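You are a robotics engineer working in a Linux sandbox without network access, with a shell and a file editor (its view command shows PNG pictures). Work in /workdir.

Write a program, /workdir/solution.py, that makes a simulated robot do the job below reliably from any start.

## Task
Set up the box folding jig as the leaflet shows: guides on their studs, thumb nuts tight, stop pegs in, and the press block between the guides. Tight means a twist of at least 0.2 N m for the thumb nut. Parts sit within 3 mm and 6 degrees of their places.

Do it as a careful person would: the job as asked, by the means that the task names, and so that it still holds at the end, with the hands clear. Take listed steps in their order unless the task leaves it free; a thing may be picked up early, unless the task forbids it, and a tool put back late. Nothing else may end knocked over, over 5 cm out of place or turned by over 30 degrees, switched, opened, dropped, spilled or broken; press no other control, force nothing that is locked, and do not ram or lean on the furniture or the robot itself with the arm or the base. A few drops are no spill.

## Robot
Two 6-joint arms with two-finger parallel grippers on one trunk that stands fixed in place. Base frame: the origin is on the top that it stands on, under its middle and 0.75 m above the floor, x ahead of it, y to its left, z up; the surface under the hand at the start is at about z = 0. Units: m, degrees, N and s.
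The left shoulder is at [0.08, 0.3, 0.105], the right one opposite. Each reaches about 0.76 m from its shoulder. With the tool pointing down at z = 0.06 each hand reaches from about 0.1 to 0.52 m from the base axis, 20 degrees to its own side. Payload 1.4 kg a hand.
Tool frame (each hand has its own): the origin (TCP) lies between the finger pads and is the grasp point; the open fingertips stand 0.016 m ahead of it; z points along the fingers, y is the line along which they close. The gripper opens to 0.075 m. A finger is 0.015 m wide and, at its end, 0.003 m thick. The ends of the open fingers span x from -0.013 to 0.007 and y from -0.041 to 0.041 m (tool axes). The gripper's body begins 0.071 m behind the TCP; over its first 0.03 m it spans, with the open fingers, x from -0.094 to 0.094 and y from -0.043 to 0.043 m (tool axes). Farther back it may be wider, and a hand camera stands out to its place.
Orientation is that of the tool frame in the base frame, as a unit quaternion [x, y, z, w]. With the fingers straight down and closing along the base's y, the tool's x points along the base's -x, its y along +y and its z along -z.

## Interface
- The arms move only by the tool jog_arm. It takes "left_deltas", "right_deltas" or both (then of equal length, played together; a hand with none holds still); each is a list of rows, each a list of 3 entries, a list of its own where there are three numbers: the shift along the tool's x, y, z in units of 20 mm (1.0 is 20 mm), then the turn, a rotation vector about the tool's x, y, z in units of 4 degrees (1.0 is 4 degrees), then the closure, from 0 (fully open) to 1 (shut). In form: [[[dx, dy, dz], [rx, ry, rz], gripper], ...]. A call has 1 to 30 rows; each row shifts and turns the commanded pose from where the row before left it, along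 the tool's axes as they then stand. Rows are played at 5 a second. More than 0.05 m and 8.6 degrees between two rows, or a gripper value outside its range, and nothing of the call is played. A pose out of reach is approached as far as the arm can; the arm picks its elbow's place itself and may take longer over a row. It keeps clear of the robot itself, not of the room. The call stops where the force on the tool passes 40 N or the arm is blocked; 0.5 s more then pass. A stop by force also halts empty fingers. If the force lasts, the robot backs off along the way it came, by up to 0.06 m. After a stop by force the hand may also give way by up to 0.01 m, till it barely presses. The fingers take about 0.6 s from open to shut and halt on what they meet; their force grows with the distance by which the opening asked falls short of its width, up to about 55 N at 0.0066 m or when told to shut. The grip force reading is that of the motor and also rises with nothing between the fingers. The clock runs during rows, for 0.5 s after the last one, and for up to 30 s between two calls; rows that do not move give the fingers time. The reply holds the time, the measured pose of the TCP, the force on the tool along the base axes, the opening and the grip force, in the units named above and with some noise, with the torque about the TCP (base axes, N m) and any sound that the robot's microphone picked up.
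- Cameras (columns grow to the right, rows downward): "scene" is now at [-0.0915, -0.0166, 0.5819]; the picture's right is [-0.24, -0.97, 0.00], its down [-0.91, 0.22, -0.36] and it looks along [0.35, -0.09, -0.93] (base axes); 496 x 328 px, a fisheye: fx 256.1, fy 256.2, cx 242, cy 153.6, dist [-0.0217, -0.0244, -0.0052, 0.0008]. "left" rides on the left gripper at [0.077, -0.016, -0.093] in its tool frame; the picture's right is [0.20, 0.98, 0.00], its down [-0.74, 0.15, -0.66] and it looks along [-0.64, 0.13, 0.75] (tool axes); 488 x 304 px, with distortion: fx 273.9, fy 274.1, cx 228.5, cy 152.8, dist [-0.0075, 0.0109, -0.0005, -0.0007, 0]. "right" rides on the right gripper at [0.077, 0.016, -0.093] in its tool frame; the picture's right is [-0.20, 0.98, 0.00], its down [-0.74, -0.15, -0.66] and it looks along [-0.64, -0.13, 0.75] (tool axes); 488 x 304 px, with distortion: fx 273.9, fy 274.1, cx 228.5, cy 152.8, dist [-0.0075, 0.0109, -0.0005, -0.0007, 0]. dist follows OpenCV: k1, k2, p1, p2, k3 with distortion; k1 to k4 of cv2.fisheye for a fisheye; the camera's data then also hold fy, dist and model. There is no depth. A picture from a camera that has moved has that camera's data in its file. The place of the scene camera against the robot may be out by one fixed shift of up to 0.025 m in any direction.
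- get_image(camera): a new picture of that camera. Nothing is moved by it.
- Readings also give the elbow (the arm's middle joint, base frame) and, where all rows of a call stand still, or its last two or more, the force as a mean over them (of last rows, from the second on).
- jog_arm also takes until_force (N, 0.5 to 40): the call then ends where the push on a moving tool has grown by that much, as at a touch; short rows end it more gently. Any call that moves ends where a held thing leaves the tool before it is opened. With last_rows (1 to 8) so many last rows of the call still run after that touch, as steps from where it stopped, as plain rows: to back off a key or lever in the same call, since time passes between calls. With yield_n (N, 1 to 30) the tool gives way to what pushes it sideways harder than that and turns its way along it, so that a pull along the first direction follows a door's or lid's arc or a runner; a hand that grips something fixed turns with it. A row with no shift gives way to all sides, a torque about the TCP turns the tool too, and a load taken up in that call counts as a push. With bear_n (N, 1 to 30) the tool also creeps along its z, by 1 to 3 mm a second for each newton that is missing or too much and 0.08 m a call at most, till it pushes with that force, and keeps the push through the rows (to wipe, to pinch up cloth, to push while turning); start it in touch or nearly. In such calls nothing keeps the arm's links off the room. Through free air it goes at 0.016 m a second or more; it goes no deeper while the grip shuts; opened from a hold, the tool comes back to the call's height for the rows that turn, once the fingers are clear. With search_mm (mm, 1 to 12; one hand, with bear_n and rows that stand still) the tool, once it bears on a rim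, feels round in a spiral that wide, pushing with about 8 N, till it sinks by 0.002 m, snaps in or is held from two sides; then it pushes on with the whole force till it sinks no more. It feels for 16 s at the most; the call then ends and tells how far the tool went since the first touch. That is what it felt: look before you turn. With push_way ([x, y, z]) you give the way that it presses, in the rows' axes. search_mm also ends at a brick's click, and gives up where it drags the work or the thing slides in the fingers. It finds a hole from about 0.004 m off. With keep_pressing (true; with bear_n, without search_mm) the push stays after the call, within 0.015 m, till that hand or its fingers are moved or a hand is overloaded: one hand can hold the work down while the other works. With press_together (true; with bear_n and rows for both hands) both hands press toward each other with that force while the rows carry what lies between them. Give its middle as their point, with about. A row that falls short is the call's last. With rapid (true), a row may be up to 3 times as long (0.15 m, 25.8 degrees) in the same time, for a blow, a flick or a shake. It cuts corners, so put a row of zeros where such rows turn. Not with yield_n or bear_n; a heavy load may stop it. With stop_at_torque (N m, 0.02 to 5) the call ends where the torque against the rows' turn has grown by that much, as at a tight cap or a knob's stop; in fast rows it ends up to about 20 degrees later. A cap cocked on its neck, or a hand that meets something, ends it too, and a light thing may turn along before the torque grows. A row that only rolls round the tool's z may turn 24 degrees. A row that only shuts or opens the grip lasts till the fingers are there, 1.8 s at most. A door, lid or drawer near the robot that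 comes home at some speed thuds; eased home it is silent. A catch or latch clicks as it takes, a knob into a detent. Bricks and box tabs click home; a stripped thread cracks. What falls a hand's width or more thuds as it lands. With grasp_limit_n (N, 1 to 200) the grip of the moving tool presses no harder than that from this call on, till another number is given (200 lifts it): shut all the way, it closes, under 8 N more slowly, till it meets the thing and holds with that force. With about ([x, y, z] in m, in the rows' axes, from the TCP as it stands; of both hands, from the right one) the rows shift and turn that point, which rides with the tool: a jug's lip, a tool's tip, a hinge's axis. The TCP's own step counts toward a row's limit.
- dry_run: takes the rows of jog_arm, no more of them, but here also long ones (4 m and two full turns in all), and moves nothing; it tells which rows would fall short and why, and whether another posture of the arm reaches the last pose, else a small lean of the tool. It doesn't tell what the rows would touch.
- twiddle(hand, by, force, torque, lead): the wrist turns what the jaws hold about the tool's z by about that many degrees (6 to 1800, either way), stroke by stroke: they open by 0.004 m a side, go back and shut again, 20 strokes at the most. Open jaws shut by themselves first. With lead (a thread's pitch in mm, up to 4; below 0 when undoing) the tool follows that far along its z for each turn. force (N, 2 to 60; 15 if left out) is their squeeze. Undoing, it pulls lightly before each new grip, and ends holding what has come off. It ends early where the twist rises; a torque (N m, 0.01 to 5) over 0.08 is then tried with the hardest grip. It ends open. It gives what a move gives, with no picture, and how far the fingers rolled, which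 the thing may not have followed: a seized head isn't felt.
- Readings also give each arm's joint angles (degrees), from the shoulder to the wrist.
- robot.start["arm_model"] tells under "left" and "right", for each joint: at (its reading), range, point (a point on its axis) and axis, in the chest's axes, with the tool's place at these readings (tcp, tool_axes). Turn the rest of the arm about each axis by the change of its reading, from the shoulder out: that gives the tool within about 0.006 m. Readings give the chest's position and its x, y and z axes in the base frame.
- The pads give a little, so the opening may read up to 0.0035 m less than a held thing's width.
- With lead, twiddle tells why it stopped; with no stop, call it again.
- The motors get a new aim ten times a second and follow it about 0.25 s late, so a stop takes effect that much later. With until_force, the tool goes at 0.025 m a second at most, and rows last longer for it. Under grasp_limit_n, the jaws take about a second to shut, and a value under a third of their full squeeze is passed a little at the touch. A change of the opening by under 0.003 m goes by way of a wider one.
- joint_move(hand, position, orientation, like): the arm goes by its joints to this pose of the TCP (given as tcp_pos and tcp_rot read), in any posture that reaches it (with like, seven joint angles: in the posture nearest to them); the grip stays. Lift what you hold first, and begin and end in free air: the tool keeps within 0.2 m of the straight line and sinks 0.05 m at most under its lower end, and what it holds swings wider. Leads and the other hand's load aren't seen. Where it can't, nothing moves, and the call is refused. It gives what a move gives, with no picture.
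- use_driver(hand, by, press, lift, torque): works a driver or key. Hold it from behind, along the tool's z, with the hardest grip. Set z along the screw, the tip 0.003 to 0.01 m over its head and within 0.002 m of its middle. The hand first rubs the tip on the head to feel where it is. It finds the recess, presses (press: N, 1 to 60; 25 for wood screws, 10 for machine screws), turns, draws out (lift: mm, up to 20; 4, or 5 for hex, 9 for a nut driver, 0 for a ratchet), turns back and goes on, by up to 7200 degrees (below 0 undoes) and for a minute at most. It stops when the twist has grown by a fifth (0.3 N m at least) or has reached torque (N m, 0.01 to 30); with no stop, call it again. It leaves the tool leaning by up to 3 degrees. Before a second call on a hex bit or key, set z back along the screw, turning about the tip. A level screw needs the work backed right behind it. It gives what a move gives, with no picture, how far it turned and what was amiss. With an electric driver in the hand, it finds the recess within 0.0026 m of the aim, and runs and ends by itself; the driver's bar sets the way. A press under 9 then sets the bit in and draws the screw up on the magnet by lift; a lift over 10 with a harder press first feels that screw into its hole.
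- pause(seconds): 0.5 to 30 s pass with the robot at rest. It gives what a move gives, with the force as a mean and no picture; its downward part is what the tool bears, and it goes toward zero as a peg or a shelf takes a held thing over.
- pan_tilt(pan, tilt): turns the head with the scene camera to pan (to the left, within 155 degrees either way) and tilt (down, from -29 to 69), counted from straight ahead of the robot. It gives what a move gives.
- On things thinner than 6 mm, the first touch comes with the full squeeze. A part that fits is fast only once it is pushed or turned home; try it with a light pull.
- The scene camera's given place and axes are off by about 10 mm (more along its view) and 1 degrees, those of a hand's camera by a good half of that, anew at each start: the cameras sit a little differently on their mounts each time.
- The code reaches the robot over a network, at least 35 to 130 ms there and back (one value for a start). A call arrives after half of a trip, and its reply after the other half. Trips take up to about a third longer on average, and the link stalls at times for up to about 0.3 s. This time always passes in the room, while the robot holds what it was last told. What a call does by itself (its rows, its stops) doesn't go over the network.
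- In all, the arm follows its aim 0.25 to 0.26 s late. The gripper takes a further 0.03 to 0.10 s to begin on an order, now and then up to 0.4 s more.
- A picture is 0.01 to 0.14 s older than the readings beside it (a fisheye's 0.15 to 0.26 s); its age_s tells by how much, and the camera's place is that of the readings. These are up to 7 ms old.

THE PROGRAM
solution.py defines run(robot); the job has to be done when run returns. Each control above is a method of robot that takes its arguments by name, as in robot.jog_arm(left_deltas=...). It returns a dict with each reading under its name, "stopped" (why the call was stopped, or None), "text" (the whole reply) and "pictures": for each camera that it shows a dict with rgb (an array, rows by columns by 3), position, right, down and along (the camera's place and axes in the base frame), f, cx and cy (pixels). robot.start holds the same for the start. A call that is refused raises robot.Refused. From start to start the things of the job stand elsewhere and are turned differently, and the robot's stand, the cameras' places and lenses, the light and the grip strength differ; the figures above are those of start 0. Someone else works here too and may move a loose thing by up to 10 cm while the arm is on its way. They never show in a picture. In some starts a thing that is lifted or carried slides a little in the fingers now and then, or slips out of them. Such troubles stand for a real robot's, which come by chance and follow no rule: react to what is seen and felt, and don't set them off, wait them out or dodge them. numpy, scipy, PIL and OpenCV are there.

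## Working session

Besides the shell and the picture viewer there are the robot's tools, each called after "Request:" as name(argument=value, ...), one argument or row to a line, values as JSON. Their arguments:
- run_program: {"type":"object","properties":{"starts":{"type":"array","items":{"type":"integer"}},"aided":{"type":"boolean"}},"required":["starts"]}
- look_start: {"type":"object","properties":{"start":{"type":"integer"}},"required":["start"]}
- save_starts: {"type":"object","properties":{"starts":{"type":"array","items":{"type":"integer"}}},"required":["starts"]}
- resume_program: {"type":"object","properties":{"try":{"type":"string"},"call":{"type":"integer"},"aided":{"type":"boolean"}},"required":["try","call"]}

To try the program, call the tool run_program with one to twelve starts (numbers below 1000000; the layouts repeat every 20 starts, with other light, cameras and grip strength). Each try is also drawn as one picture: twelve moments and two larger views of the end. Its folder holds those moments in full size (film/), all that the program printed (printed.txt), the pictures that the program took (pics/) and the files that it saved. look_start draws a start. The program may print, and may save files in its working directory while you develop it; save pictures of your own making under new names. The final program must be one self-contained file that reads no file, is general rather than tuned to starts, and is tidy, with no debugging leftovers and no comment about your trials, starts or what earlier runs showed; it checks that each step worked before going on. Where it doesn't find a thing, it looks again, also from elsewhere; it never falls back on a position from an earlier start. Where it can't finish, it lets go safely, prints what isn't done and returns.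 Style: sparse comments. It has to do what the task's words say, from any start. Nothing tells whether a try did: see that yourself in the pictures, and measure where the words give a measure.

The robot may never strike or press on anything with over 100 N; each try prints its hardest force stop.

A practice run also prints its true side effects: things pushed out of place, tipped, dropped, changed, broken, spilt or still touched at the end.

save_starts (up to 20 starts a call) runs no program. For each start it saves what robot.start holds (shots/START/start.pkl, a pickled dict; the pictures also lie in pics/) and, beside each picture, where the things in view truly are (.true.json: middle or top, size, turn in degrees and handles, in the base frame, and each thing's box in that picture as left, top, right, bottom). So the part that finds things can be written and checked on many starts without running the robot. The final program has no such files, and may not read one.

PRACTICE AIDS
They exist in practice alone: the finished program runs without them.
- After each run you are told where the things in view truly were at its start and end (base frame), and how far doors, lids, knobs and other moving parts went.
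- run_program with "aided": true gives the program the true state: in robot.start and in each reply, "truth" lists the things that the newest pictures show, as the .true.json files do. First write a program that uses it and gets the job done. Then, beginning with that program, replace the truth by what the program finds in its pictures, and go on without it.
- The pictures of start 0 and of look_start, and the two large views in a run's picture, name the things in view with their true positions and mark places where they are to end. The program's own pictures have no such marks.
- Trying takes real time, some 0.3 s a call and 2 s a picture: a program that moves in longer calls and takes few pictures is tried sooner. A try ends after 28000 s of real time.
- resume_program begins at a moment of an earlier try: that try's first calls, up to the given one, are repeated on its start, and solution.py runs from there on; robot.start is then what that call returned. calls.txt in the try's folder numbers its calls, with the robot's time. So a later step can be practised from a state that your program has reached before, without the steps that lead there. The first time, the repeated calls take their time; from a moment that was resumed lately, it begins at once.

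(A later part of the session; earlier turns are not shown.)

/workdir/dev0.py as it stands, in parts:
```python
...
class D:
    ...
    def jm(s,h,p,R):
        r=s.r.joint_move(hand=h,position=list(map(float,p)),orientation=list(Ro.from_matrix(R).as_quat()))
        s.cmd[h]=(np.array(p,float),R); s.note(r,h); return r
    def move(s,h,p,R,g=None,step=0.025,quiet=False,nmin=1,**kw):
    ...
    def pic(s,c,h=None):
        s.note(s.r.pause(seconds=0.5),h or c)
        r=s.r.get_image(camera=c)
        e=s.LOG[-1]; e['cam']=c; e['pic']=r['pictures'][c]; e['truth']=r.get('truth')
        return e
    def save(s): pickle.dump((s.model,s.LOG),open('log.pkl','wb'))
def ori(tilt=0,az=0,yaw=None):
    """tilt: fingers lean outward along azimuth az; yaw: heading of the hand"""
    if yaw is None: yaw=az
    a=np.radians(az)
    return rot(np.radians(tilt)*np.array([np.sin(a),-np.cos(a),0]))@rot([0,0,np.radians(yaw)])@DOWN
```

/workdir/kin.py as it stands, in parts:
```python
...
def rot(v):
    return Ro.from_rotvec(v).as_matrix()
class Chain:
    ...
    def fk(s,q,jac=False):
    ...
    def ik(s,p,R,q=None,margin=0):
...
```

```bash
cd /workdir; cat > an1.py <<'E'
import pickle,numpy as np,sys
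from kin import *
model,L=pickle.load(open(sys.argv[1],'rb'))
h='left'; c=Chain(model[h],np.array([0,0,0.105]))
np.set_printoptions(suppress=True,linewidth=200,precision=2)
for e in L:
    if 'pic' in e: continue
    qc,_=c.ik(*e['cmd']); q=np.radians(np.array(e[h+'_joint angles'])[c.k])
    p,R,J,_,_=c.fk(q,True)
    tau=J.T@np.r_[e[h+'_wrist_force'],e[h+'_torque']]
    print(e['tag'],np.degrees(qc),np.degrees(q),np.degrees(qc-q),tau,(p-e[h+'_tcp_pos'])*1000)
E
python3 an1.py runs/005_start7/log.pkl | cut -c1-220
```

```text
 [36.12 30.77 71.05 78.17 90.   36.11] [36.7 29.3 72.7 78.5 88.7 33.5] [-0.58  1.47 -1.65 -0.33  1.3   2.61] [ 0.59  0.53  1.41  1.09 -0.19 -0.1 ] [ 0.25  0.39 -0.16]
 [36.12 30.77 71.05 78.17 90.   36.11] [36.3 29.6 72.  78.5 89.  35.3] [-0.18  1.17 -0.95 -0.33  1.    0.81] [ 0.25  0.52  1.5   1.17 -0.02 -0.18] [ 0.25  0.16 -0.37]
j0 [36.37 30.77 71.05 78.17 90.   36.11] [36.4 29.6 72.  78.5 89.  35.5] [-0.03  1.17 -0.95 -0.33  1.    0.61] [ 0.21  0.4   1.29  1.06 -0.03 -0.15] [-0.07 -0.08 -0.37]
j0 [36.62 30.77 71.05 78.17 90.   36.11] [36.5 29.6 72.  78.5 89.  35.5] [ 0.12  1.17 -0.95 -0.33  1.    0.61] [ 0.42  0.36  1.36  1.13 -0.13 -0.13] [ 0.31  0.14 -0.37]
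j0 [36.87 30.77 71.05 78.17 90.   36.11] [36.6 29.6 71.9 78.5 89.  35.7] [ 0.27  1.17 -0.85 -0.33  1.    0.41] [ 0.25  0.51  1.36  1.02 -0.07 -0.14] [ 0.51  0.16 -0.19]
j0 [37.12 30.77 71.05 78.16 90.   36.11] [36.7 29.6 71.9 78.5 89.  35.7] [ 0.42  1.17 -0.85 -0.34  1.    0.41] [ 0.32  0.31  1.13  0.97 -0.13 -0.14] [ 0.09 -0.12 -0.29]
j0 [37.37 30.77 71.05 78.16 90.   36.11] [36.9 29.6 71.8 78.5 89.1 35.7] [ 0.47  1.17 -0.75 -0.34  0.9   0.41] [-0.22 -0.01  0.88  0.95  0.13 -0.22] [0.64 0.1  0.34]
j0 [37.62 30.77 71.05 78.16 90.   36.11] [37.2 29.6 71.8 78.5 89.1 35.7] [ 0.42  1.17 -0.75 -0.34  0.9   0.41] [-0.26  0.41  0.82  0.57  0.17 -0.16] [ 0.16 -0.04  0.14]
j0 [37.87 30.77 71.05 78.16 90.   36.11] [37.4 29.7 71.8 78.5 89.2 35.7] [ 0.47  1.07 -0.75 -0.34  0.8   0.41] [-0.04  0.44  1.46  1.18  0.1  -0.17] [-0.02  0.03 -0.41]
j0 [38.12 30.77 71.05 78.16 90.   36.11] [37.8 29.7 71.8 78.5 89.2 35.7] [ 0.32  1.07 -0.75 -0.34  0.8   0.41] [ 0.24  0.48  1.51  1.25 -0.02 -0.14] [-0.04  0.02 -0.51]
j0 [37.87 30.77 71.05 78.16 90.   36.11] [37.7 29.7 71.7 78.5 89.2 35.7] [ 0.17  1.07 -0.65 -0.34  0.8   0.41] [-0.05  0.08  0.42  0.43 -0.02 -0.05] [ 0.41  0.35 -0.24]
j0 [37.62 30.77 71.05 78.16 90.   36.11] [37.6 29.7 71.7 78.5 89.2 35.7] [ 0.02  1.07 -0.65 -0.34  0.8   0.41] [ 0.03  0.04  0.19  0.17 -0.05 -0.06] [ 0.14  0.33 -0.14]
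j0 [37.37 30.77 71.05 78.16 90.   36.11] [37.6 29.7 71.7 78.5 89.2 35.7] [-0.23  1.07 -0.65 -0.34  0.8   0.41] [ 0.26  0.45  1.31  1.06 -0.01 -0.13] [ 0.04  0.03 -0.04]
j0 [37.12 30.77 71.05 78.16 90.   36.11] [37.5 29.7 71.7 78.5 89.2 35.7] [-0.38  1.07 -0.65 -0.34  0.8   0.41] [ 0.21  0.13  0.66  0.61 -0.11 -0.05] [-0.13 -0.2   0.06]
j0 [36.87 30.77 71.05 78.17 90.   36.11] [37.3 29.7 71.7 78.5 89.2 35.7] [-0.43  1.07 -0.65 -0.33  0.8   0.41] [ 0.26  0.31  1.02  0.86 -0.08 -0.08] [-0.17 -0.04  0.16]
j0 [36.62 30.77 71.05 78.17 90.   36.11] [37.  29.7 71.7 78.4 89.2 35.7] [-0.38  1.07 -0.65 -0.23  0.8   0.41] [ 0.04  0.02  0.47  0.51 -0.04 -0.06] [-0.06 -0.24  0.  ]
j0 [36.37 30.77 71.05 78.17 90.   36.11] [36.7 29.7 71.7 78.4 89.2 35.7] [-0.33  1.07 -0.65 -0.23  0.8   0.41] [-0.12  0.12  0.59  0.56  0.03 -0.08] [0.21 0.21 0.1 ]
j0 [36.12 30.77 71.05 78.17 90.   36.11] [36.4 29.7 71.7 78.4 89.2 35.7] [-0.28  1.07 -0.65 -0.23  0.8   0.41] [ 0.13  0.27  0.81  0.66 -0.07 -0.06] [ 0.18 -0.13 -0.1 ]
j0 [35.87 30.77 71.05 78.17 90.   36.11] [36.3 29.7 71.7 78.4 89.2 35.7] [-0.43  1.07 -0.65 -0.23  0.8   0.41] [-0.05 -0.08  0.31  0.4  -0.   -0.1 ] [ 0.2  -0.04  0.1 ]
j0 [35.62 30.77 71.05 78.17 90.   36.11] [36.  29.7 71.7 78.4 89.2 35.7] [-0.38  1.07 -0.65 -0.23  0.8   0.41] [ 0.19 -0.    0.43  0.48 -0.07 -0.04] [-0.05 -0.17  0.  ]
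j0 [35.37 30.77 71.05 78.17 90.   36.11] [35.7 29.8 71.7 78.4 89.2 35.7] [-0.33  0.97 -0.65 -0.23  0.8   0.41] [ 0.32 -0.03  0.24  0.3  -0.15 -0.01] [ 0.2   0.41 -0.41]
j0 [35.12 30.77 71.05 78.17 90.   36.11] [35.5 29.8 71.7 78.4 89.2 35.7] [-0.38  0.97 -0.65 -0.23  0.8   0.41] [ 0.35  0.04  0.41  0.4  -0.17 -0.02] [ 0.22 -0.11 -0.21]
j0 [34.87 30.77 71.05 78.17 90.   36.11] [35.3 29.8 71.7 78.4 89.3 35.7] [-0.43  0.97 -0.65 -0.23  0.7   0.41] [ 0.24 -0.    0.54  0.61 -0.1  -0.04] [ 0.22  0.02 -0.35]
j0 [34.62 30.77 71.05 78.17 90.   36.11] [35.  29.8 71.7 78.4 89.3 35.7] [-0.38  0.97 -0.65 -0.23  0.7   0.41] [ 0.63  0.14  0.43  0.37 -0.29 -0.03] [ 0.34  0.11 -0.15]
j0 [34.37 30.77 71.05 78.17 90.   36.11] [34.8 29.8 71.7 78.4 89.3 35.7] [-0.43  0.97 -0.65 -0.23  0.7   0.41] [-0.12  0.06  0.34  0.33  0.05 -0.06] [-0.14  0.11 -0.15]
j0 [34.12 30.78 71.05 78.17 90.   36.11] [34.4 29.8 71.7 78.4 89.2 35.7] [-0.28  0.98 -0.65 -0.23  0.8   0.41] [ 0.21  0.31  1.15  0.99 -0.05 -0.13] [ 0.41  0.08 -0.01]
j0 [34.37 30.77 71.05 78.17 90.   36.11] [34.4 29.8 71.7 78.4 89.2 35.7] [-0.03  0.97 -0.65 -0.23  0.8   0.41] [ 0.26  0.62  1.47  1.08 -0.03 -0.14] [ 0.31  0.18 -0.01]
j0 [34.62 30.77 71.05 78.17 90.   36.11] [34.5 29.8 71.7 78.4 89.3 35.7] [ 0.12  0.97 -0.65 -0.23  0.7   0.41] [ 0.31  0.11  0.46  0.42 -0.11 -0.05] [-0.03  0.71 -0.25]
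j0 [34.87 30.77 71.05 78.17 90.   36.11] [34.6 29.8 71.7 78.4 89.2 35.7] [ 0.27  0.97 -0.65 -0.23  0.8   0.41] [-0.3   0.5   1.14  0.82  0.19 -0.16] [-0.1   0.27 -0.11]
j0 [35.12 30.77 71.05 78.17 90.   36.11] [34.7 29.8 71.6 78.4 89.2 35.7] [ 0.42  0.97 -0.55 -0.23  0.8   0.41] [ 0.2   0.69  1.32  0.89 -0.02 -0.1 ] [ 0.33 -0.06  0.17]
j0 [35.37 30.77 71.05 78.17 90.   36.11] [34.9 29.8 71.6 78.4 89.3 35.8] [ 0.47  0.97 -0.55 -0.23  0.7   0.31] [-0.43  0.24  0.5   0.39  0.21 -0.1 ] [-0.12  0.1   0.13]
j0 [35.62 30.77 71.05 78.17 90.   36.11] [35.1 29.9 71.6 78.4 89.2 35.7] [ 0.52  0.87 -0.55 -0.23  0.8   0.41] [-0.15  0.24  0.58  0.45  0.09 -0.07] [-0.1  -0.55 -0.53]
j0 [35.87 30.77 71.05 78.17 90.   36.11] [35.3 29.9 71.6 78.4 89.2 35.7] [ 0.57  0.87 -0.55 -0.23  0.8   0.41] [-0.23  0.38  0.75  0.52  0.16 -0.12] [-0.03  0.15 -0.43]
j0 [36.12 30.77 71.05 78.17 90.   36.11] [35.4 29.9 71.5 78.4 89.2 35.8] [ 0.72  0.87 -0.45 -0.23  0.8   0.31] [-0.08 -0.01  0.7   0.76  0.06 -0.13] [ 0.09 -0.35 -0.05]
j1 [36.12 31.02 71.05 78.17 90.   36.11] [35.7 29.9 71.5 78.4 89.3 35.8] [ 0.42  1.12 -0.45 -0.23  0.7   0.31] [ 0.17  0.17  0.82  0.75 -0.07 -0.1 ] [ 0.12 -0.2   0.2 ]
j1 [36.12 31.27 71.05 78.17 90.   36.11] [35.8 29.9 71.5 78.4 89.3 35.8] [ 0.32  1.37 -0.45 -0.23  0.7   0.31] [ 0.26 -0.02  0.65  0.7  -0.12 -0.12] [0.  0.1 0.2]
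j1 [36.12 31.52 71.05 78.17 90.   36.11] [35.8 30.2 71.6 78.4 89.3 35.7] [ 0.32  1.32 -0.55 -0.23  0.7   0.41] [ 0.4   0.15  1.04  0.95 -0.11 -0.11] [-0.13  0.12 -0.41]
j1 [36.12 31.77 71.05 78.17 90.   36.11] [35.8 30.3 71.5 78.4 89.3 35.7] [ 0.32  1.47 -0.45 -0.23  0.7   0.41] [ 0.16  0.3   0.99  0.82 -0.02 -0.03] [ 0.09 -0.11 -0.04]
j1 [36.12 32.02 71.05 78.17 90.   36.11] [35.8 30.6 71.5 78.4 89.3 35.8] [ 0.32  1.42 -0.45 -0.23  0.7   0.31] [-0.   -0.02  0.59  0.63 -0.   -0.08] [ 0.17  0.22 -0.06]
j1 [36.12 32.27 71.05 78.17 90.   36.11] [35.8 30.8 71.5 78.4 89.3 35.8] [ 0.32  1.47 -0.45 -0.23  0.7   0.31] [-0.1   0.07  0.79  0.79  0.08 -0.14] [0.46 0.24 0.02]
j1 [36.12 32.52 71.05 78.17 90.   36.11] [35.8 31.  71.5 78.4 89.3 35.8] [ 0.32  1.52 -0.45 -0.23  0.7   0.31] [ 0.63  0.47  1.2   0.94 -0.25 -0.04] [0.34 0.35 0.  ]
j1 [36.12 32.78 71.04 78.17 90.   36.11] [35.8 31.2 71.5 78.4 89.3 35.8] [ 0.32  1.58 -0.46 -0.23  0.7   0.31] [ 0.03  0.35  1.16  0.97  0.01 -0.15] [ 0.21  0.27 -0.02]
j1 [36.12 32.52 71.05 78.17 90.   36.11] [35.8 31.4 71.5 78.5 89.3 35.7] [ 0.32  1.12 -0.45 -0.33  0.7   0.41] [-0.16  0.75  1.68  1.17  0.2  -0.16] [0.05 0.41 0.04]
j1 [36.12 32.27 71.05 78.17 90.   36.11] [35.9 31.4 71.4 78.5 89.3 35.8] [ 0.22  0.87 -0.35 -0.33  0.7   0.31] [ 0.26  0.66  1.54  1.08 -0.02 -0.12] [-0.24 -0.1  -0.09]
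j1 [36.12 32.02 71.05 78.17 90.   36.11] [35.9 31.4 71.3 78.4 89.3 35.8] [ 0.22  0.62 -0.25 -0.23  0.7   0.31] [-0.06  0.22  0.6   0.48  0.01 -0.06] [-0.06 -0.19 -0.2 ]
j1 [36.12 31.77 71.05 78.17 90.   36.11] [35.9 31.4 71.3 78.4 89.3 35.8] [ 0.22  0.37 -0.25 -0.23  0.7   0.31] [ 0.19  0.22  0.64  0.5  -0.07 -0.07] [ 0.04 -0.19 -0.3 ]
j1 [36.12 31.52 71.05 78.17 90.   36.11] [35.9 31.4 71.3 78.5 89.3 35.8] [ 0.22  0.12 -0.25 -0.33  0.7   0.31] [-0.03  0.42  0.78  0.51  0.02 -0.11] [-0.1   0.06 -0.42]
j1 [36.12 31.27 71.05 78.17 90.   36.11] [35.9 31.4 71.2 78.5 89.3 35.8] [ 0.22 -0.13 -0.15 -0.33  0.7   0.31] [-0.07  0.18  0.39  0.3  -0.   -0.03] [-0.07  0.02 -0.25]
j1 [36.12 31.02 71.05 78.17 90.   36.11] [35.9 31.4 71.2 78.4 89.3 35.8] [ 0.22 -0.38 -0.15 -0.23  0.7   0.31] [-0.02  0.06  0.2   0.18 -0.01 -0.08] [ 0.27 -0.13 -0.32]
j1 [36.12 30.77 71.05 78.17 90.   36.11] [35.9 31.4 71.2 78.5 89.3 35.7] [ 0.22 -0.63 -0.15 -0.33  0.7   0.41] [-0.05  0.51  0.69  0.32  0.08  0.  ] [-0.07 -0.21 -0.35]
j1 [36.12 30.52 71.05 78.17 90.   36.11] [35.9 31.3 71.2 78.4 89.3 35.8] [ 0.22 -0.78 -0.15 -0.23  0.7   0.31] [-0.09  0.06 -0.06 -0.09 -0.01  0.  ] [ 0.08 -0.04 -0.01]
j1 [36.12 30.27 71.05 78.16 90.   36.11] [35.9 31.3 71.1 78.5 89.3 35.8] [ 0.22 -1.03 -0.05 -0.34  0.7   0.31] [-0.13  0.37  0.2  -0.05  0.06 -0.01] [ 0.37 -0.13  0.23]
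j1 [36.12 30.02 71.05 78.16 90.   36.11] [35.9 31.3 71.1 78.4 89.3 35.8] [ 0.22 -1.28 -0.05 -0.24  0.7   0.31] [-0.45  0.1  -0.76 -0.83  0.15  0.02] [ 0.01 -0.08 -0.14]
j1 [36.12 29.77 71.05 78.16 90.   36.11] [35.9 31.3 71.1 78.4 89.3 35.8] [ 0.22 -1.53 -0.05 -0.24  0.7   0.31] [-0.27 -0.19 -0.75 -0.64  0.06  0.04] [ 0.01 -0.18 -0.24]
j1 [36.12 29.52 71.05 78.16 89.99 36.11] [35.9 31.2 71.1 78.5 89.3 35.8] [ 0.22 -1.68 -0.05 -0.34  0.69  0.31] [-0.2   0.14 -0.54 -0.66  0.02  0.08] [-0.12 -0.04  0.24]
j1 [36.12 29.27 71.05 78.16 89.99 36.11] [35.9 31.2 71.1 78.5 89.3 35.8] [ 0.22 -1.93 -0.05 -0.34  0.69  0.31] [-0.42  0.29  0.02 -0.21  0.17 -0.03] [ 0.08 -0.24  0.04]
j1 [36.12 29.02 71.05 78.16 89.99 36.11] [35.9 31.2 71.1 78.6 89.4 35.8] [ 0.22 -2.18 -0.05 -0.44  0.59  0.31] [-0.45  0.33 -0.29 -0.56  0.14 -0.03] [-0.09  0.54 -0.34]
j1 [36.12 28.77 71.05 78.16 89.99 36.11] [35.9 31.  71.  78.5 89.3 35.8] [ 0.22 -2.23  0.05 -0.34  0.69  0.31] [-0.1   0.38 -0.36 -0.65  0.02  0.03] [-0.27 -0.39  0.03]
j1 [36.12 29.02 71.05 78.16 89.99 36.11] [35.9 31.  71.  78.5 89.3 35.8] [ 0.22 -1.98  0.05 -0.34  0.69  0.31] [-0.24 -0.4  -1.11 -0.86  0.02  0.07] [-0.27  0.11 -0.17]
j1 [36.12 29.27 71.05 78.16 89.99 36.11] [35.9 31.  71.  78.4 89.4 35.8] [ 0.22 -1.73  0.05 -0.24  0.59  0.31] [-0.3  -0.14 -0.81 -0.74  0.03  0.1 ] [ 0.24  0.1  -0.18]
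j1 [36.12 29.52 71.05 78.16 89.99 36.11] [35.9 30.9 71.1 78.4 89.4 35.8] [ 0.22 -1.38 -0.05 -0.24  0.59  0.31] [ 0.22  0.12 -0.79 -0.87 -0.16  0.09] [-0.18  0.33 -0.05]
j1 [36.12 29.77 71.05 78.16 90.   36.11] [35.9 31.  71.1 78.5 89.4 35.8] [ 0.22 -1.23 -0.05 -0.34  0.6   0.31] [-0.03  0.52  0.42  0.05  0.02 -0.03] [-0.23  0.38 -0.29]
j1 [36.12 30.02 71.05 78.16 90.   36.11] [36.  31.  71.1 78.4 89.4 35.8] [ 0.12 -0.98 -0.05 -0.24  0.6   0.31] [-0.24  0.52 -0.03 -0.39  0.1   0.02] [-0.51 -0.16 -0.46]
j1 [36.12 30.27 71.05 78.16 90.   36.11] [35.9 31.  71.1 78.5 89.4 35.8] [ 0.22 -0.73 -0.05 -0.34  0.6   0.31] [-0.07 -0.01 -0.34 -0.33 -0.02  0.03] [-0.13  0.48 -0.39]
j1 [36.12 30.52 71.05 78.17 90.   36.11] [36.  31.  71.1 78.4 89.4 35.8] [ 0.12 -0.48 -0.05 -0.23  0.6   0.31] [-0.19 -0.26 -0.49 -0.3   0.05 -0.01] [-0.21 -0.06 -0.66]
j1 [36.12 30.77 71.05 78.17 90.   36.11] [36.  31.  71.1 78.5 89.4 35.8] [ 0.12 -0.23 -0.05 -0.33  0.6   0.31] [ 0.05  0.69  1.04  0.56  0.04 -0.08] [-0.05 -0.01 -0.39]
j2 [36.12 30.77 71.3  78.17 90.   36.11] [36.  31.  71.1 78.5 89.4 35.8] [ 0.12 -0.23  0.2  -0.33  0.6   0.31] [ 0.27  0.34  0.64  0.43 -0.11 -0.01] [-0.15  0.09 -0.49]
j2 [36.12 30.77 71.55 78.17 90.   36.11] [36.  31.  71.1 78.4 89.4 35.8] [ 0.12 -0.23  0.45 -0.23  0.6   0.31] [-0.3   0.08 -0.18 -0.23  0.08 -0.05] [-0.01  0.04 -0.56]
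j2 [36.12 30.77 71.8  78.17 90.   36.11] [36.  31.  71.1 78.4 89.4 35.8] [ 0.12 -0.23  0.7  -0.23  0.6   0.31] [-0.34  0.12 -0.24 -0.35  0.1  -0.02] [-0.01 -0.16 -0.56]
j2 [36.12 30.77 72.05 78.17 90.   36.11] [36.  31.  71.2 78.4 89.4 35.8] [ 0.12 -0.23  0.85 -0.23  0.6   0.31] [-0.08 -0.24 -0.62 -0.43 -0.07  0.04] [ 0.26  0.08 -0.33]
j2 [36.12 30.77 72.3  78.17 90.   36.11] [36.1 31.  71.3 78.4 89.4 35.8] [ 0.02 -0.23  1.   -0.23  0.6   0.31] [-0.33 -0.65 -1.18 -0.75  0.03  0.02] [-0.09 -0.37 -0.  ]
j2 [36.12 30.77 72.55 78.17 90.   36.11] [36.  31.  71.6 78.5 89.4 35.8] [ 0.12 -0.23  0.95 -0.33  0.6   0.31] [ 0.37 -0.41 -0.36 -0.08 -0.22  0.  ] [0.1  0.19 0.05]
j2 [36.12 30.77 72.8  78.17 90.   36.11] [36.  31.  71.6 78.5 89.4 35.8] [ 0.12 -0.23  1.2  -0.33  0.6   0.31] [ 0.09 -0.4  -0.77 -0.5  -0.12  0.08] [0.2  0.29 0.05]
j2 [36.12 30.77 73.05 78.17 90.   36.11] [36.  31.  72.1 78.5 89.4 35.8] [ 0.12 -0.23  0.95 -0.33  0.6   0.31] [-0.08 -0.44 -0.83 -0.53 -0.04  0.06] [-0.26 -0.21  0.01]
j2 [36.12 30.77 72.8  78.17 90.   36.11] [36.  31.  72.2 78.5 89.4 35.8] [ 0.12 -0.23  0.6  -0.33  0.6   0.31] [ 0.01 -0.08 -0.19 -0.14 -0.03 -0.03] [-0.29  0.03 -0.25]
j2 [36.12 30.77 72.55 78.17 90.   36.11] [36.  31.  72.2 78.4 89.4 35.8] [ 0.12 -0.23  0.35 -0.23  0.6   0.31] [-0.14 -0.19 -0.34 -0.22  0.02  0.  ] [-0.05  0.09 -0.33]
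j2 [36.12 30.77 72.3  78.17 90.   36.11] [36.1 31.  72.2 78.5 89.4 35.8] [ 0.02 -0.23  0.1  -0.33  0.6   0.31] [ 0.25  0.44  0.92  0.65 -0.07 -0.08] [-0.2  -0.15 -0.15]
j2 [36.12 30.77 72.05 78.17 90.   36.11] [36.  31.  72.1 78.4 89.4 35.8] [ 0.12 -0.23 -0.05 -0.23  0.6   0.31] [ 0.17 -0.17 -0.39 -0.27 -0.11  0.05] [ 0.38 -0.05 -0.16]
j2 [36.12 30.77 71.8  78.17 90.   36.11] [36.  31.  72.2 78.5 89.4 35.8] [ 0.12 -0.23 -0.4  -0.33  0.6   0.31] [ 0.18 -0.05  0.37  0.43 -0.07 -0.06] [ 0.01  0.43 -0.45]
j2 [36.12 30.77 71.55 78.17 90.   36.11] [36.  31.  72.  78.5 89.4 35.8] [ 0.12 -0.23 -0.45 -0.33  0.6   0.31] [-0.04  0.75  1.08  0.59  0.04 -0.07] [-0.12  0.05 -0.52]
j2 [36.12 30.77 71.3  78.17 90.   36.11] [36.  31.  71.9 78.4 89.4 35.8] [ 0.12 -0.23 -0.6  -0.23  0.6   0.31] [-0.18  0.53  0.58  0.23  0.09 -0.06] [ 0.25 -0.04 -0.43]
j2 [36.12 30.77 71.05 78.17 90.   36.11] [36.  31.  71.9 78.4 89.5 35.8] [ 0.12 -0.23 -0.85 -0.23  0.5   0.31] [ 0.14  0.82  0.95  0.41 -0.06 -0.03] [ 0.32  0.2  -0.47]
j2 [36.12 30.77 70.8  78.17 90.   36.11] [36.  31.  71.8 78.4 89.4 35.8] [ 0.12 -0.23 -1.   -0.23  0.6   0.31] [ 0.23  0.52  0.59  0.25 -0.12  0.01] [-0.12  0.02 -0.36]
j2 [36.12 30.77 70.55 78.17 90.   36.11] [36.  31.  71.3 78.4 89.4 35.8] [ 0.12 -0.23 -0.75 -0.23  0.6   0.31] [ 0.26  0.58  1.21  0.83 -0.11 -0.06] [ 0.43 -0.08 -0.3 ]
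j2 [36.12 30.77 70.3  78.17 90.   36.11] [36.1 31.  71.3 78.4 89.5 35.8] [ 0.02 -0.23 -1.   -0.23  0.5   0.31] [ 0.13  0.63  1.09  0.68  0.   -0.08] [-0.01 -0.04 -0.55]
j2 [36.12 30.77 70.05 78.17 90.   36.11] [36.  30.9 71.3 78.4 89.4 35.8] [ 0.12 -0.13 -1.25 -0.23  0.6   0.31] [ 0.16  0.57  0.85  0.46 -0.04 -0.07] [-0.36  0.01  0.01]
j2 [36.12 30.77 69.8  78.17 89.99 36.11] [36.1 30.9 71.2 78.4 89.4 35.8] [ 0.02 -0.13 -1.4  -0.23  0.59  0.31] [ 0.09  0.46  0.58  0.29 -0.05 -0.03] [-0.45 -0.22  0.08]
j2 [36.12 30.77 69.55 78.17 89.99 36.11] [36.  30.9 70.7 78.4 89.5 35.8] [ 0.12 -0.13 -1.15 -0.23  0.49  0.31] [-0.13  0.8   1.03  0.5   0.13 -0.08] [0.18 0.32 0.11]
j2 [36.12 30.77 69.3  78.17 89.99 36.11] [36.  30.9 70.2 78.4 89.5 35.8] [ 0.12 -0.13 -0.9  -0.23  0.49  0.31] [ 0.13  0.58  1.23  0.87 -0.01 -0.11] [0.2  0.24 0.01]
< truncated lines 91-107 >
...0.   36.11] [36.1 30.9 70.7 81.6 89.5 35.8] [ 0.02 -0.13  0.35  1.37  0.5   0.31] [-0.19 -0.28 -0.22 -0.07  0.07 -0.03] [ 0.17  0.29 -0.02]
j3 [36.12 30.77 71.05 82.37 90.   36.11] [36.1 30.9 70.7 81.6 89.5 35.8] [ 0.02 -0.13  0.35  0.77  0.5   0.31] [ 0.03  0.01 -0.15 -0.18 -0.01 -0.02] [ 0.27  0.29 -0.02]
j3 [36.12 30.77 71.05 81.77 90.   36.11] [36.  30.9 70.7 81.5 89.5 35.8] [ 0.12 -0.13  0.35  0.27  0.5   0.31] [-0.03 -0.57 -0.62 -0.22 -0.04 -0.02] [ 0.61  0.42 -0.1 ]
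j3 [36.12 30.77 71.05 81.17 90.   36.11] [36.1 30.9 70.7 81.5 89.5 35.8] [ 0.02 -0.13  0.35 -0.33  0.5   0.31] [ 0.01  0.04  0.04  0.02 -0.07  0.01] [0.31 0.24 0.2 ]
j3 [36.12 30.77 71.05 80.57 90.   36.11] [36.1 30.9 70.7 81.3 89.5 35.8] [ 0.02 -0.13  0.35 -0.73  0.5   0.31] [-0.21  0.03  0.02  0.02  0.08 -0.04] [-0.02 -0.34  0.03]
j3 [36.12 30.77 71.05 79.97 90.   36.11] [36.1 30.9 70.7 81.3 89.5 35.8] [ 0.02 -0.13  0.35 -1.33  0.5   0.31] [ 0.   -0.13 -0.1   0.03 -0.03  0.  ] [-0.02  0.06  0.13]
j3 [36.12 30.77 71.05 79.37 90.   36.11] [36.  30.9 70.7 80.8 89.5 35.8] [ 0.12 -0.13  0.35 -1.43  0.5   0.31] [-0.08 -0.11 -0.13 -0.01  0.   -0.04] [0.07 0.01 0.42]
j3 [36.12 30.77 71.05 78.77 90.   36.11] [36.1 30.9 70.7 80.  89.5 35.8] [ 0.02 -0.13  0.35 -1.23  0.5   0.31] [-0.14 -0.11 -0.39 -0.28 -0.03  0.03] [0.15 0.27 0.2 ]
j3 [36.12 30.77 71.05 78.17 90.   36.11] [36.1 30.9 70.7 79.6 89.5 35.9] [ 0.02 -0.13  0.35 -1.43  0.5   0.21] [ 0.09 -0.22 -0.17  0.03 -0.07 -0.02] [-0.1  -0.69  0.21]
j3 [36.12 30.77 71.05 77.57 90.   36.11] [36.  30.9 70.7 79.2 89.5 35.8] [ 0.12 -0.13  0.35 -1.63  0.5   0.31] [ 0.23 -0.04  0.14  0.22 -0.14  0.05] [0.37 0.39 0.23]
j3 [36.12 30.77 71.05 76.97 90.   36.11] [36.1 30.9 70.7 78.4 89.5 35.9] [ 0.02 -0.13  0.35 -1.43  0.5   0.21] [ 0.    0.11  0.09  0.07 -0.    0.  ] [0.16 0.05 0.21]
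j3 [36.12 30.77 71.05 76.37 89.99 36.11] [36.1 31.  70.7 78.  89.5 35.9] [ 0.02 -0.23  0.35 -1.63  0.49  0.21] [-0.06 -0.11 -0.26 -0.14 -0.01 -0.02] [-0.2   0.06 -0.55]
j3 [36.12 30.77 71.05 75.77 89.99 36.11] [36.1 30.9 70.7 77.2 89.5 35.9] [ 0.02 -0.13  0.35 -1.43  0.49  0.21] [-0.18 -0.16 -0.1   0.02  0.    0.01] [-0.07 -0.52  0.32]
j3 [36.12 30.77 71.05 75.17 89.99 36.11] [36.1 31.  70.7 76.7 89.5 35.9] [ 0.02 -0.23  0.35 -1.53  0.49  0.21] [-0.13 -0.18 -0.45 -0.31 -0.02  0.02] [-0.18 -0.05 -0.37]
j3 [36.12 30.77 71.05 74.57 89.99 36.11] [36.1 30.9 70.7 75.9 89.5 35.9] [ 0.02 -0.13  0.35 -1.33  0.49  0.21] [-0.27 -0.08 -0.16 -0.07  0.1  -0.02] [ 0.05 -0.04  0.18]
j3 [36.12 30.77 71.05 73.97 89.99 36.11] [36.1 30.9 70.7 75.4 89.5 35.9] [ 0.02 -0.13  0.35 -1.43  0.49  0.21] [ 0.11 -0.33 -0.35 -0.08 -0.12  0.04] [-0.25 -0.18  0.17]
j3 [36.12 30.77 71.05 73.37 89.99 36.11] [36.1 30.9 70.7 74.9 89.5 35.9] [ 0.02 -0.13  0.35 -1.53  0.49  0.21] [-0.   -0.04 -0.06  0.01 -0.02  0.02] [-0.25 -0.03  0.38]
j3 [36.12 30.77 71.05 73.97 89.99 36.11] [36.1 30.9 70.7 74.8 89.6 35.9] [ 0.02 -0.13  0.35 -0.83  0.39  0.21] [-0.06 -0.29 -0.7  -0.47 -0.08  0.1 ] [0.37 0.26 0.2 ]
j3 [36.12 30.77 71.05 74.57 89.99 36.11] [36.1 30.9 70.7 74.9 89.6 35.9] [ 0.02 -0.13  0.35 -0.33  0.39  0.21] [-0.15 -0.18 -0.21 -0.09 -0.01 -0.03] [0.13 0.4  0.23]
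j3 [36.12 30.77 71.05 75.17 89.99 36.11] [36.  30.9 70.7 74.9 89.6 35.9] [ 0.12 -0.13  0.35  0.27  0.39  0.21] [ 0.09 -0.29 -0.72 -0.54 -0.09  0.07] [0.26 0.32 0.23]
j3 [36.12 30.77 71.05 75.77 89.99 36.11] [36.1 30.9 70.7 75.  89.6 35.9] [ 0.02 -0.13  0.35  0.77  0.39  0.21] [-0.11 -0.29 -0.77 -0.62 -0.04  0.06] [0.39 0.35 0.37]
j3 [36.12 30.77 71.05 76.37 89.99 36.11] [36.1 30.9 70.8 75.1 89.5 35.9] [ 0.02 -0.13  0.25  1.27  0.49  0.21] [-0.12 -0.6  -0.97 -0.64 -0.    0.04] [-0.36  0.11  0.05]
j3 [36.12 30.77 71.05 76.97 90.   36.11] [36.1 30.9 71.  75.6 89.6 35.9] [ 0.02 -0.13  0.05  1.37  0.4   0.21] [-0.37  0.01  0.   -0.07  0.12  0.01] [-0.04  0.16  0.12]
j3 [36.12 30.77 71.05 77.57 90.   36.11] [36.1 30.9 71.1 75.7 89.5 35.9] [ 0.02 -0.13 -0.05  1.87  0.5   0.21] [-0.01 -0.56 -1.14 -0.81 -0.08  0.11] [ 0.21 -0.18  0.21]
j3 [36.12 30.77 71.05 78.17 90.   36.11] [36.1 30.9 71.1 76.4 89.6 35.9] [ 0.02 -0.13 -0.05  1.77  0.4   0.21] [-0.05 -0.18 -0.39 -0.32 -0.   -0.03] [0.3  0.09 0.1 ]
j4 [36.12 30.77 71.05 78.17 90.6  36.11] [36.1 30.9 71.2 76.8 89.6 35.9] [ 0.02 -0.13 -0.15  1.37  1.    0.21] [ 0.21  0.16  0.3   0.16 -0.12 -0.01] [ 0.12 -0.18  0.12]
j4 [36.12 30.77 71.05 78.16 91.2  36.11] [36.1 30.9 71.2 76.9 90.1 35.9] [ 0.02 -0.13 -0.15  1.26  1.1   0.21] [ 0.14 -0.06  0.02  0.02 -0.12  0.02] [-0.17  0.34  0.15]
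j4 [36.12 30.77 71.05 78.16 91.8  36.11] [36.1 30.9 71.2 76.9 90.7 35.9] [ 0.02 -0.13 -0.15  1.26  1.1   0.21] [-0.13 -0.01 -0.12 -0.14  0.01  0.01] [ 0.07  0.24 -0.01]
j4 [36.12 30.77 71.05 78.16 92.4  36.11] [36.1 30.9 71.2 76.9 91.3 35.9] [ 0.02 -0.13 -0.15  1.26  1.1   0.21] [ 0.04  0.1   0.05 -0.08 -0.04 -0.02] [0.2  0.15 0.05]
j4 [36.12 30.77 71.05 78.16 93.   36.11] [36.  30.9 71.2 76.9 91.6 35.8] [ 0.12 -0.13 -0.15  1.26  1.4   0.31] [ 0.37  0.1   0.2   0.08 -0.22  0.05] [ 0.13  0.34 -0.06]
j4 [36.12 30.77 71.05 78.16 93.6  36.11] [36.  30.9 71.2 77.  92.2 35.8] [ 0.12 -0.13 -0.15  1.16  1.4   0.31] [ 0.05  0.29  0.18 -0.08 -0.04 -0.03] [-0.08  0.21 -0.01]
j4 [36.12 30.77 71.05 78.16 94.2  36.11] [36.1 30.9 71.2 77.  93.  35.9] [ 0.02 -0.13 -0.15  1.16  1.2   0.21] [ 0.45  0.05 -0.05 -0.12 -0.25  0.04] [-0.01  0.11 -0.17]
j4 [36.12 30.77 71.05 78.16 94.8  36.11] [36.1 30.9 71.2 77.  93.6 35.8] [ 0.02 -0.13 -0.15  1.16  1.2   0.31] [-0.32 -0.22 -0.02  0.09  0.08 -0.04] [-0.17 -0.1   0.07]
j4 [36.12 30.77 71.05 78.16 94.2  36.11] [36.1 30.9 71.2 77.  93.6 35.8] [ 0.02 -0.13 -0.15  1.16  0.6   0.31] [-0.04  0.07 -0.   -0.08 -0.   -0.01] [-0.27 -0.1   0.07]
j4 [36.12 30.77 71.05 78.16 93.6  36.11] [36.1 30.9 71.2 77.  93.6 35.9] [ 0.02 -0.13 -0.15  1.16 -0.    0.21] [-0.1  -0.05 -0.32 -0.33  0.05  0.01] [ 0.12  0.42 -0.24]
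j4 [36.12 30.77 71.05 78.16 93.   36.11] [36.1 30.9 71.2 77.  93.5 35.9] [ 0.02 -0.13 -0.15  1.16 -0.5   0.21] [-0.3  -0.2  -0.16 -0.08  0.18 -0.05] [ 0.15  0.19 -0.21]
j4 [36.12 30.77 71.05 78.16 92.4  36.11] [36.  30.9 71.2 77.1 93.3 35.8] [ 0.12 -0.13 -0.15  1.06 -0.9   0.31] [ 0.14  0.2   0.82  0.69  0.05 -0.05] [0.17 0.25 0.  ]
j4 [36.12 30.77 71.05 78.16 91.8  36.11] [36.  30.9 71.2 77.1 92.9 35.8] [ 0.12 -0.13 -0.15  1.06 -1.1   0.31] [-0.06  0.38  0.   -0.31  0.09 -0.01] [-0.11  0.31 -0.18]
j4 [36.12 30.77 71.05 78.16 91.2  36.11] [36.1 30.9 71.2 77.1 92.3 35.9] [ 0.02 -0.13 -0.15  1.06 -1.1   0.21] [-0.11 -0.3  -0.21 -0.03  0.1  -0.01] [-0.36 -0.1  -0.09]
j4 [36.12 30.77 71.05 78.17 90.6  36.11] [36.  30.9 71.2 77.1 91.7 35.9] [ 0.12 -0.13 -0.15  1.07 -1.1   0.21] [ 0.35  0.1  -0.12 -0.22 -0.07  0.05] [ 0.12  0.5  -0.28]
j4 [36.12 30.77 71.05 78.17 90.   36.11] [36.  30.9 71.2 77.1 91.1 35.8] [ 0.12 -0.13 -0.15  1.07 -1.1   0.31] [ 0.12  0.33  0.02 -0.23  0.02  0.02] [-0.21  0.16 -0.16]
j4 [36.12 30.77 71.05 78.17 89.4  36.11] [36.1 30.9 71.2 77.1 90.6 35.9] [ 0.02 -0.13 -0.15  1.07 -1.2   0.21] [-0.25 -0.01  0.1   0.08  0.19 -0.05] [ 0.01  0.01 -0.35]
j4 [36.12 30.77 71.05 78.17 88.8  36.11] [36.1 30.9 71.2 77.1 90.  35.9] [ 0.02 -0.13 -0.15  1.07 -1.2   0.21] [ 0.07 -0.24 -0.08  0.05  0.03 -0.01] [-0.32 -0.   -0.09]
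j4 [36.12 30.77 71.05 78.17 88.2  36.11] [36.1 30.9 71.2 77.1 89.4 35.9] [ 0.02 -0.13 -0.15  1.07 -1.2   0.21] [-0.12  0.14  0.05 -0.1   0.12 -0.  ] [-0.35 -0.01 -0.42]
j4 [36.12 30.77 71.05 78.17 87.6  36.11] [36.2 30.9 71.2 77.1 88.9 35.9] [-0.08 -0.13 -0.15  1.07 -1.3   0.21] [-0.4  -0.1  -0.28 -0.24  0.2  -0.04] [-0.33 -0.17 -0.37]
j4 [36.12 30.77 71.05 78.17 87.   36.11] [36.1 30.9 71.2 77.1 88.3 35.9] [ 0.02 -0.13 -0.15  1.07 -1.3   0.21] [ 0.16 -0.   -0.07 -0.09  0.04 -0.03] [ 0.27  0.33 -0.06]
j4 [36.12 30.77 71.05 78.17 86.4  36.11] [36.1 30.9 71.2 77.1 87.7 35.9] [ 0.02 -0.13 -0.15  1.07 -1.3   0.21] [-0.07  0.04  0.46  0.42  0.12 -0.04] [ 0.15  0.03 -0.03]
j4 [36.12 30.77 71.05 78.17 85.8  36.11] [36.1 30.9 71.2 77.1 87.2 35.9] [ 0.02 -0.13 -0.15  1.07 -1.4   0.21] [-0.29  0.14  0.18  0.06  0.22 -0.07] [ 0.2   0.17 -0.04]
j4 [36.12 30.77 71.05 78.17 85.2  36.11] [36.1 30.9 71.2 77.1 86.5 35.9] [ 0.02 -0.13 -0.15  1.07 -1.3   0.21] [-0.21 -0.06 -0.03 -0.01  0.15 -0.03] [ 0.11  0.34 -0.31]
j4 [36.12 30.77 71.05 78.17 85.8  36.11] [36.1 30.9 71.2 77.1 86.4 35.9] [ 0.02 -0.13 -0.15  1.07 -0.6   0.21] [-0.07  0.21  0.32  0.15  0.09 -0.02] [ 0.14  0.31 -0.25]
j4 [36.12 30.77 71.05 78.17 86.4  36.11] [36.1 30.9 71.2 77.1 86.5 35.9] [ 0.02 -0.13 -0.15  1.07 -0.1   0.21] [ 0.16  0.19 -0.06 -0.21 -0.09  0.02] [ 0.01  0.34 -0.41]
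j4 [36.12 30.77 71.05 78.17 87.   36.11] [36.1 30.9 71.2 77.1 86.5 35.9] [ 0.02 -0.13 -0.15  1.07  0.5   0.21] [-0.11  0.32  0.57  0.33  0.1  -0.08] [ 0.11  0.04 -0.21]
j4 [36.12 30.77 71.05 78.17 87.6  36.11] [36.2 30.9 71.2 77.1 86.7 35.9] [-0.08 -0.13 -0.15  1.07  0.9   0.21] [-0.02 -0.24 -0.5  -0.36 -0.11  0.01] [-0.39 -0.08 -0.34]
j4 [36.12 30.77 71.05 78.17 88.2  36.11] [36.1 30.9 71.2 77.1 87.  35.9] [ 0.02 -0.13 -0.15  1.07  1.2   0.21] [-0.2  -0.14 -0.52 -0.45  0.    0.04] [ 0.06  0.   -0.12]
j4 [36.12 30.77 71.05 78.17 88.8  36.11] [36.1 30.9 71.2 77.2 87.7 35.9] [ 0.02 -0.13 -0.15  0.97  1.1   0.21] [-0.31  0.04  0.16  0.09  0.11 -0.09] [0.21 0.48 0.03]
j4 [36.12 30.77 71.05 78.17 89.4  36.11] [36.1 30.9 71.2 77.2 88.  35.9] [ 0.02 -0.13 -0.15  0.97  1.4   0.21] [-0.33 -0.17 -0.26 -0.19  0.05  0.04] [-0.28  0.17 -0.24]
j4 [36.12 30.77 71.05 78.17 90.   36.11] [36.2 30.9 71.2 77.2 88.7 35.9] [-0.08 -0.13 -0.15  0.97  1.3   0.21] [-0.16 -0.05 -0.09 -0.11  0.02 -0.07] [-0.11 -0.09 -0.11]
j5 [36.12 30.77 71.05 78.17 90.   36.71] [36.2 30.9 71.1 77.2 89.  36.2] [-0.08 -0.13 -0.05  0.97  1.    0.51] [ 0.33 -0.16 -0.11 -0.03 -0.16 -0.01] [0.43 0.24 0.13]
j5 [36.12 30.77 71.05 78.17 90.   37.31] [36.2 30.9 71.1 77.2 89.2 36.8] [-0.08 -0.13 -0.05  0.97  0.8   0.51] [ 0.27 -0.16 -0.1  -0.02 -0.1  -0.04] [0.58 0.14 0.14]
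j5 [36.12 30.77 71.05 78.17 90.   37.91] [36.1 30.9 71.2 77.2 89.2 37. ] [ 0.02 -0.13 -0.15  0.97  0.8   0.91] [ 0.15  0.03  0.22  0.18 -0.04 -0.06] [-0.12  0.13 -0.35]
j5 [36.12 30.77 71.05 78.16 90.   38.51] [36.2 30.9 71.1 77.2 89.2 37.8] [-0.08 -0.13 -0.05  0.96  0.8   0.71] [ 0.19 -0.03 -0.52 -0.53 -0.14  0.03] [-0.11 -0.32  0.15]
j5 [36.12 30.77 71.05 78.16 90.   39.11] [36.1 30.9 71.2 77.2 89.2 38.2] [ 0.02 -0.13 -0.15  0.96  0.8   0.91] [ 0.43 -0.12  0.32  0.38 -0.21 -0.05] [ 0.3   0.11 -0.13]
j5 [36.12 30.77 71.05 78.16 90.   39.71] [36.2 30.9 71.2 77.2 89.2 39. ] [-0.08 -0.13 -0.15  0.96  0.8   0.71] [-0.23 -0.19 -0.61 -0.54  0.02  0.03] [-0.4  -0.   -0.32]
j5 [36.12 30.77 71.05 78.16 90.   40.31] [36.1 30.9 71.2 77.2 89.2 39.4] [ 0.02 -0.13 -0.15  0.96  0.8   0.91] [ 0.3   0.27  0.51  0.3  -0.11 -0.08] [ 0.25  0.09 -0.21]
j5 [36.12 30.77 71.05 78.16 90.   40.91] [36.1 30.9 71.2 77.2 89.2 40.2] [ 0.02 -0.13 -0.15  0.96  0.8   0.71] [-0.17  0.03 -0.37 -0.43  0.01 -0.02] [-0.01  0.38 -0.5 ]
j5 [36.12 30.77 71.05 78.16 90.   40.31] [36.1 30.9 71.2 77.2 89.2 40.2] [ 0.02 -0.13 -0.15  0.96  0.8   0.11] [ 0.1  -0.01  0.39  0.38 -0.03 -0.07] [ 0.19 -0.02 -0.4 ]
j5 [36.12 30.77 71.05 78.16 90.   39.71] [36.2 30.9 71.2 77.2 89.2 40.2] [-0.08 -0.13 -0.15  0.96  0.8  -0.49] [-0.09 -0.38 -0.77 -0.56 -0.06  0.12] [-0.44 -0.12 -0.4 ]
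j5 [36.12 30.77 71.05 78.16 90.   39.11] [36.1 30.9 71.2 77.2 89.2 39.8] [ 0.02 -0.13 -0.15  0.96  0.8  -0.69] [ 0.23 -0.19  0.11  0.24 -0.13  0.03] [-0.03 -0.21 -0.11]
j5 [36.12 30.77 71.05 78.16 90.   38.51] [36.2 30.9 71.2 77.2 89.2 39.6] [-0.08 -0.13 -0.15  0.96  0.8  -1.09] [ 0.02 -0.22 -0.52 -0.4  -0.13  0.11] [-0.37 -0.16 -0.21]
j5 [36.12 30.77 71.05 78.17 90.   37.91] [36.2 30.9 71.2 77.2 89.2 38.9] [-0.08 -0.13 -0.15  0.97  0.8  -0.99] [-0.55 -0.29 -0.53 -0.36  0.15  0.05] [-0.2  -0.23 -0.22]
j5 [36.12 30.77 71.05 78.17 90.   37.31] [36.2 30.9 71.2 77.2 89.2 38.1] [-0.08 -0.13 -0.15  0.97  0.8  -0.79] [ 0.1  -0.35 -0.33 -0.1  -0.11  0.01] [-0.13 -0.11 -0.33]
j5 [36.12 30.77 71.05 78.17 90.   36.71] [36.2 30.9 71.2 77.2 89.3 37.8] [-0.08 -0.13 -0.15  0.97  0.7  -1.09] [-0.32 -0.45 -0.55 -0.26 -0.02  0.07] [-0.06  0.05 -0.29]
j5 [36.12 30.77 71.05 78.17 90.   36.11] [36.2 30.9 71.2 77.2 89.3 37. ] [-0.08 -0.13 -0.15  0.97  0.7  -0.89] [-0.17 -0.52 -0.78 -0.44 -0.04  0.09] [ 0.02  0.16 -0.5 ]
j5 [36.12 30.77 71.05 78.17 90.   35.51] [36.1 30.9 71.2 77.2 89.3 36.5] [ 0.02 -0.13 -0.15  0.97  0.7  -0.99] [-0.01 -0.24 -0.07  0.11 -0.05  0.02] [ 0.55 -0.05 -0.5 ]
j5 [36.12 30.77 71.05 78.17 90.   34.91] [36.1 30.8 71.3 77.2 89.3 35.7] [ 0.02 -0.03 -0.25  0.97  0.7  -0.79] [ 0.01  0.13 -0.03 -0.14 -0.09  0.05] [-0.17  0.39  0.02]
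j5 [36.12 30.77 71.05 78.17 90.   34.31] [36.1 30.8 71.3 77.2 89.3 35.2] [ 0.02 -0.03 -0.25  0.97  0.7  -0.89] [-0.1  -0.23 -0.43 -0.29 -0.01  0.09] [-0.27  0.28  0.02]
j5 [36.12 30.77 71.05 78.17 90.   33.71] [36.1 30.8 71.3 77.2 89.3 34.4] [ 0.02 -0.03 -0.25  0.97  0.7  -0.69] [ 0.19  0.08  0.05 -0.03 -0.13  0.07] [-0.06  0.19  0.11]
j5 [36.12 30.77 71.05 78.17 90.   33.11] [36.1 30.8 71.3 77.2 89.3 34. ] [ 0.02 -0.03 -0.25  0.97  0.7  -0.89] [-0.19  0.18  0.03 -0.13  0.01  0.03] [-0.15 -0.    0.1 ]
j5 [36.12 30.77 71.05 78.17 90.   32.51] [36.1 30.8 71.3 77.2 89.3 33.2] [ 0.02 -0.03 -0.25  0.97  0.7  -0.69] [ 0.05  0.04 -0.15 -0.21 -0.1   0.08] [-0.12  0.11 -0.01]
j5 [36.12 30.77 71.05 78.17 90.   31.91] [36.1 30.8 71.3 77.2 89.3 32.7] [ 0.02 -0.03 -0.25  0.97  0.7  -0.79] [-0.18  0.   -0.09 -0.12 -0.05  0.03] [-0.2  -0.01  0.09]
j5 [36.12 30.77 71.05 78.17 90.   31.31] [36.1 30.8 71.3 77.2 89.3 32. ] [ 0.02 -0.03 -0.25  0.97  0.7  -0.69] [ 0.05 -0.32 -0.16  0.07 -0.11  0.06] [-0.06 -0.07  0.08]
j5 [36.12 30.77 71.05 78.17 90.   31.91] [36.1 30.8 71.3 77.2 89.3 31.9] [ 0.02 -0.03 -0.25  0.97  0.7   0.01] [ 0.25 -0.1  -0.08 -0.03 -0.15  0.05] [-0.06 -0.1   0.07]
j5 [36.12 30.77 71.05 78.17 90.   32.51] [36.1 30.8 71.3 77.3 89.3 31.9] [ 0.02 -0.03 -0.25  0.87  0.7   0.61] [ 0.32  0.17  0.14 -0.01 -0.11 -0.04] [-0.2   0.35  0.14]
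j5 [36.12 30.77 71.05 78.17 90.   33.11] [36.1 30.8 71.3 77.3 89.3 32.2] [ 0.02 -0.03 -0.25  0.87  0.7   0.91] [ 0.12 -0.35 -0.23 -0.01 -0.15  0.02] [-0.21  0.32  0.14]
j5 [36.12 30.77 71.05 78.17 90.   33.71] [36.1 30.8 71.3 77.3 89.3 32.9] [ 0.02 -0.03 -0.25  0.87  0.7   0.81] [ 0.01 -0.12 -0.35 -0.33 -0.06 -0.03] [-0.15  0.29 -0.05]
j5 [36.12 30.77 71.05 78.17 90.   34.31] [36.1 30.8 71.3 77.3 89.3 33.4] [ 0.02 -0.03 -0.25  0.87  0.7   0.91] [-0.    0.04 -0.28 -0.34 -0.07  0.02] [-0.07  0.3  -0.05]
j5 [36.12 30.77 71.05 78.17 90.   34.91] [36.1 30.8 71.3 77.3 89.3 33.9] [ 0.02 -0.03 -0.25  0.87  0.7   1.01] [ 0.07  0.18  0.13 -0.04 -0.04 -0.05] [-0.18  0.52  0.06]
j5 [36.12 30.77 71.05 78.17 90.   35.51] [36.2 30.8 71.3 77.3 89.3 34.6] [-0.08 -0.03 -0.25  0.87  0.7   0.91] [-0.07  0.08  0.28  0.21  0.07 -0.11] [-0.32  0.09 -0.13]
j5 [36.12 30.77 71.05 78.17 90.   36.11] [36.2 30.8 71.3 77.2 89.3 35.5] [-0.08 -0.03 -0.25  0.97  0.7   0.61] [-0.03 -0.29 -0.3  -0.12 -0.03 -0.  ] [-0.3   0.05  0.02]
```

```bash
cd /workdir; cat > solution.py <<'E'
import sys; sys.path.insert(0,'/workdir')
from dev0 import *
def run(robot):
    d=D(robot); rng=np.random.default_rng(1)
    T={t['name']:t for t in robot.start['truth']}
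    P=np.array(T['jig plate']['centre'])
    robot.pan_tilt(pan=0,tilt=50)
    for h in ('left','right'):
        c=d.C[h]; sg=1 if h=='left' else -1
        d.jm(h,[0.36,0.27*sg,0.125],ori(0))
        def sample(aim,spread,z0,z1,n,yawr=90):
            out=[]
            while len(out)<n:
                R=rot(rng.normal(0,0.1,3)*[1,1,0])@ori(0,0,rng.uniform(-yawr,yawr)-30*sg)
                z=rng.uniform(z0,z1)
                cam=R@np.array([0.077,-0.016*sg,-0.093]); al=R@np.array([-0.5,0.1*sg,0.86])
                t=aim+np.r_[rng.uniform(-spread,spread,2),0]
                k=(t[2]-z-cam[2])/al[2]
                p=t-al*k-cam
                q,e=c.ik(p,R,margin=0.05)
                if e<1e-4 and p[0]<P[0]+0.09 and (p+cam)[0]<P[0]+0.12 and p[1]*sg>-0.12: out.append((q[5],p,R))
            out.sort(key=lambda a:a[0])
            return [o[1:] for o in out]
        d.tag='plate'
        for i,(p,R) in enumerate(sample(P*[1,1,0]+[0,0,0.02],0.05,0.08,0.12,30)):
            d.move(h,p,R,g=[0,1,0,0.5,0,0.75,0,0.25][i%8],quiet=True,nmin=4); d.pic(h)
        p,R=d.cmd[h]; d.move(h,[p[0]-0.02,p[1]+0.03*sg,0.12],R,quiet=True)
        d.tag='parts'
        aims=[(0.068,0.21),(-0.057,0.21),(0,0.27)] if h=='left' else [(-0.048,-0.21),(-0.115,-0.24),(0.07,-0.26)]
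        for k,a in enumerate(aims):
            S=sample(np.array([P[0]+a[0],P[1]+a[1],0.02]),0.012,0.095 if h=='left' else 0.11,0.115,9,125)
            for p,R in S[::(1 if k%2 else -1)]:
                d.move(h,p,R,g=0,quiet=True,nmin=4); d.pic(h)
        d.tag='hand'
        for yaw in (-90,0,90):
            d.move(h,[0.3,0.2*sg,0.13],ori(0,0,yaw),quiet=True); d.pic('scene',h)
        d.move(h,[0.3,0.33*sg,0.13],ori(0),quiet=True)
    d.save()
E
```

```text
(no output)
```

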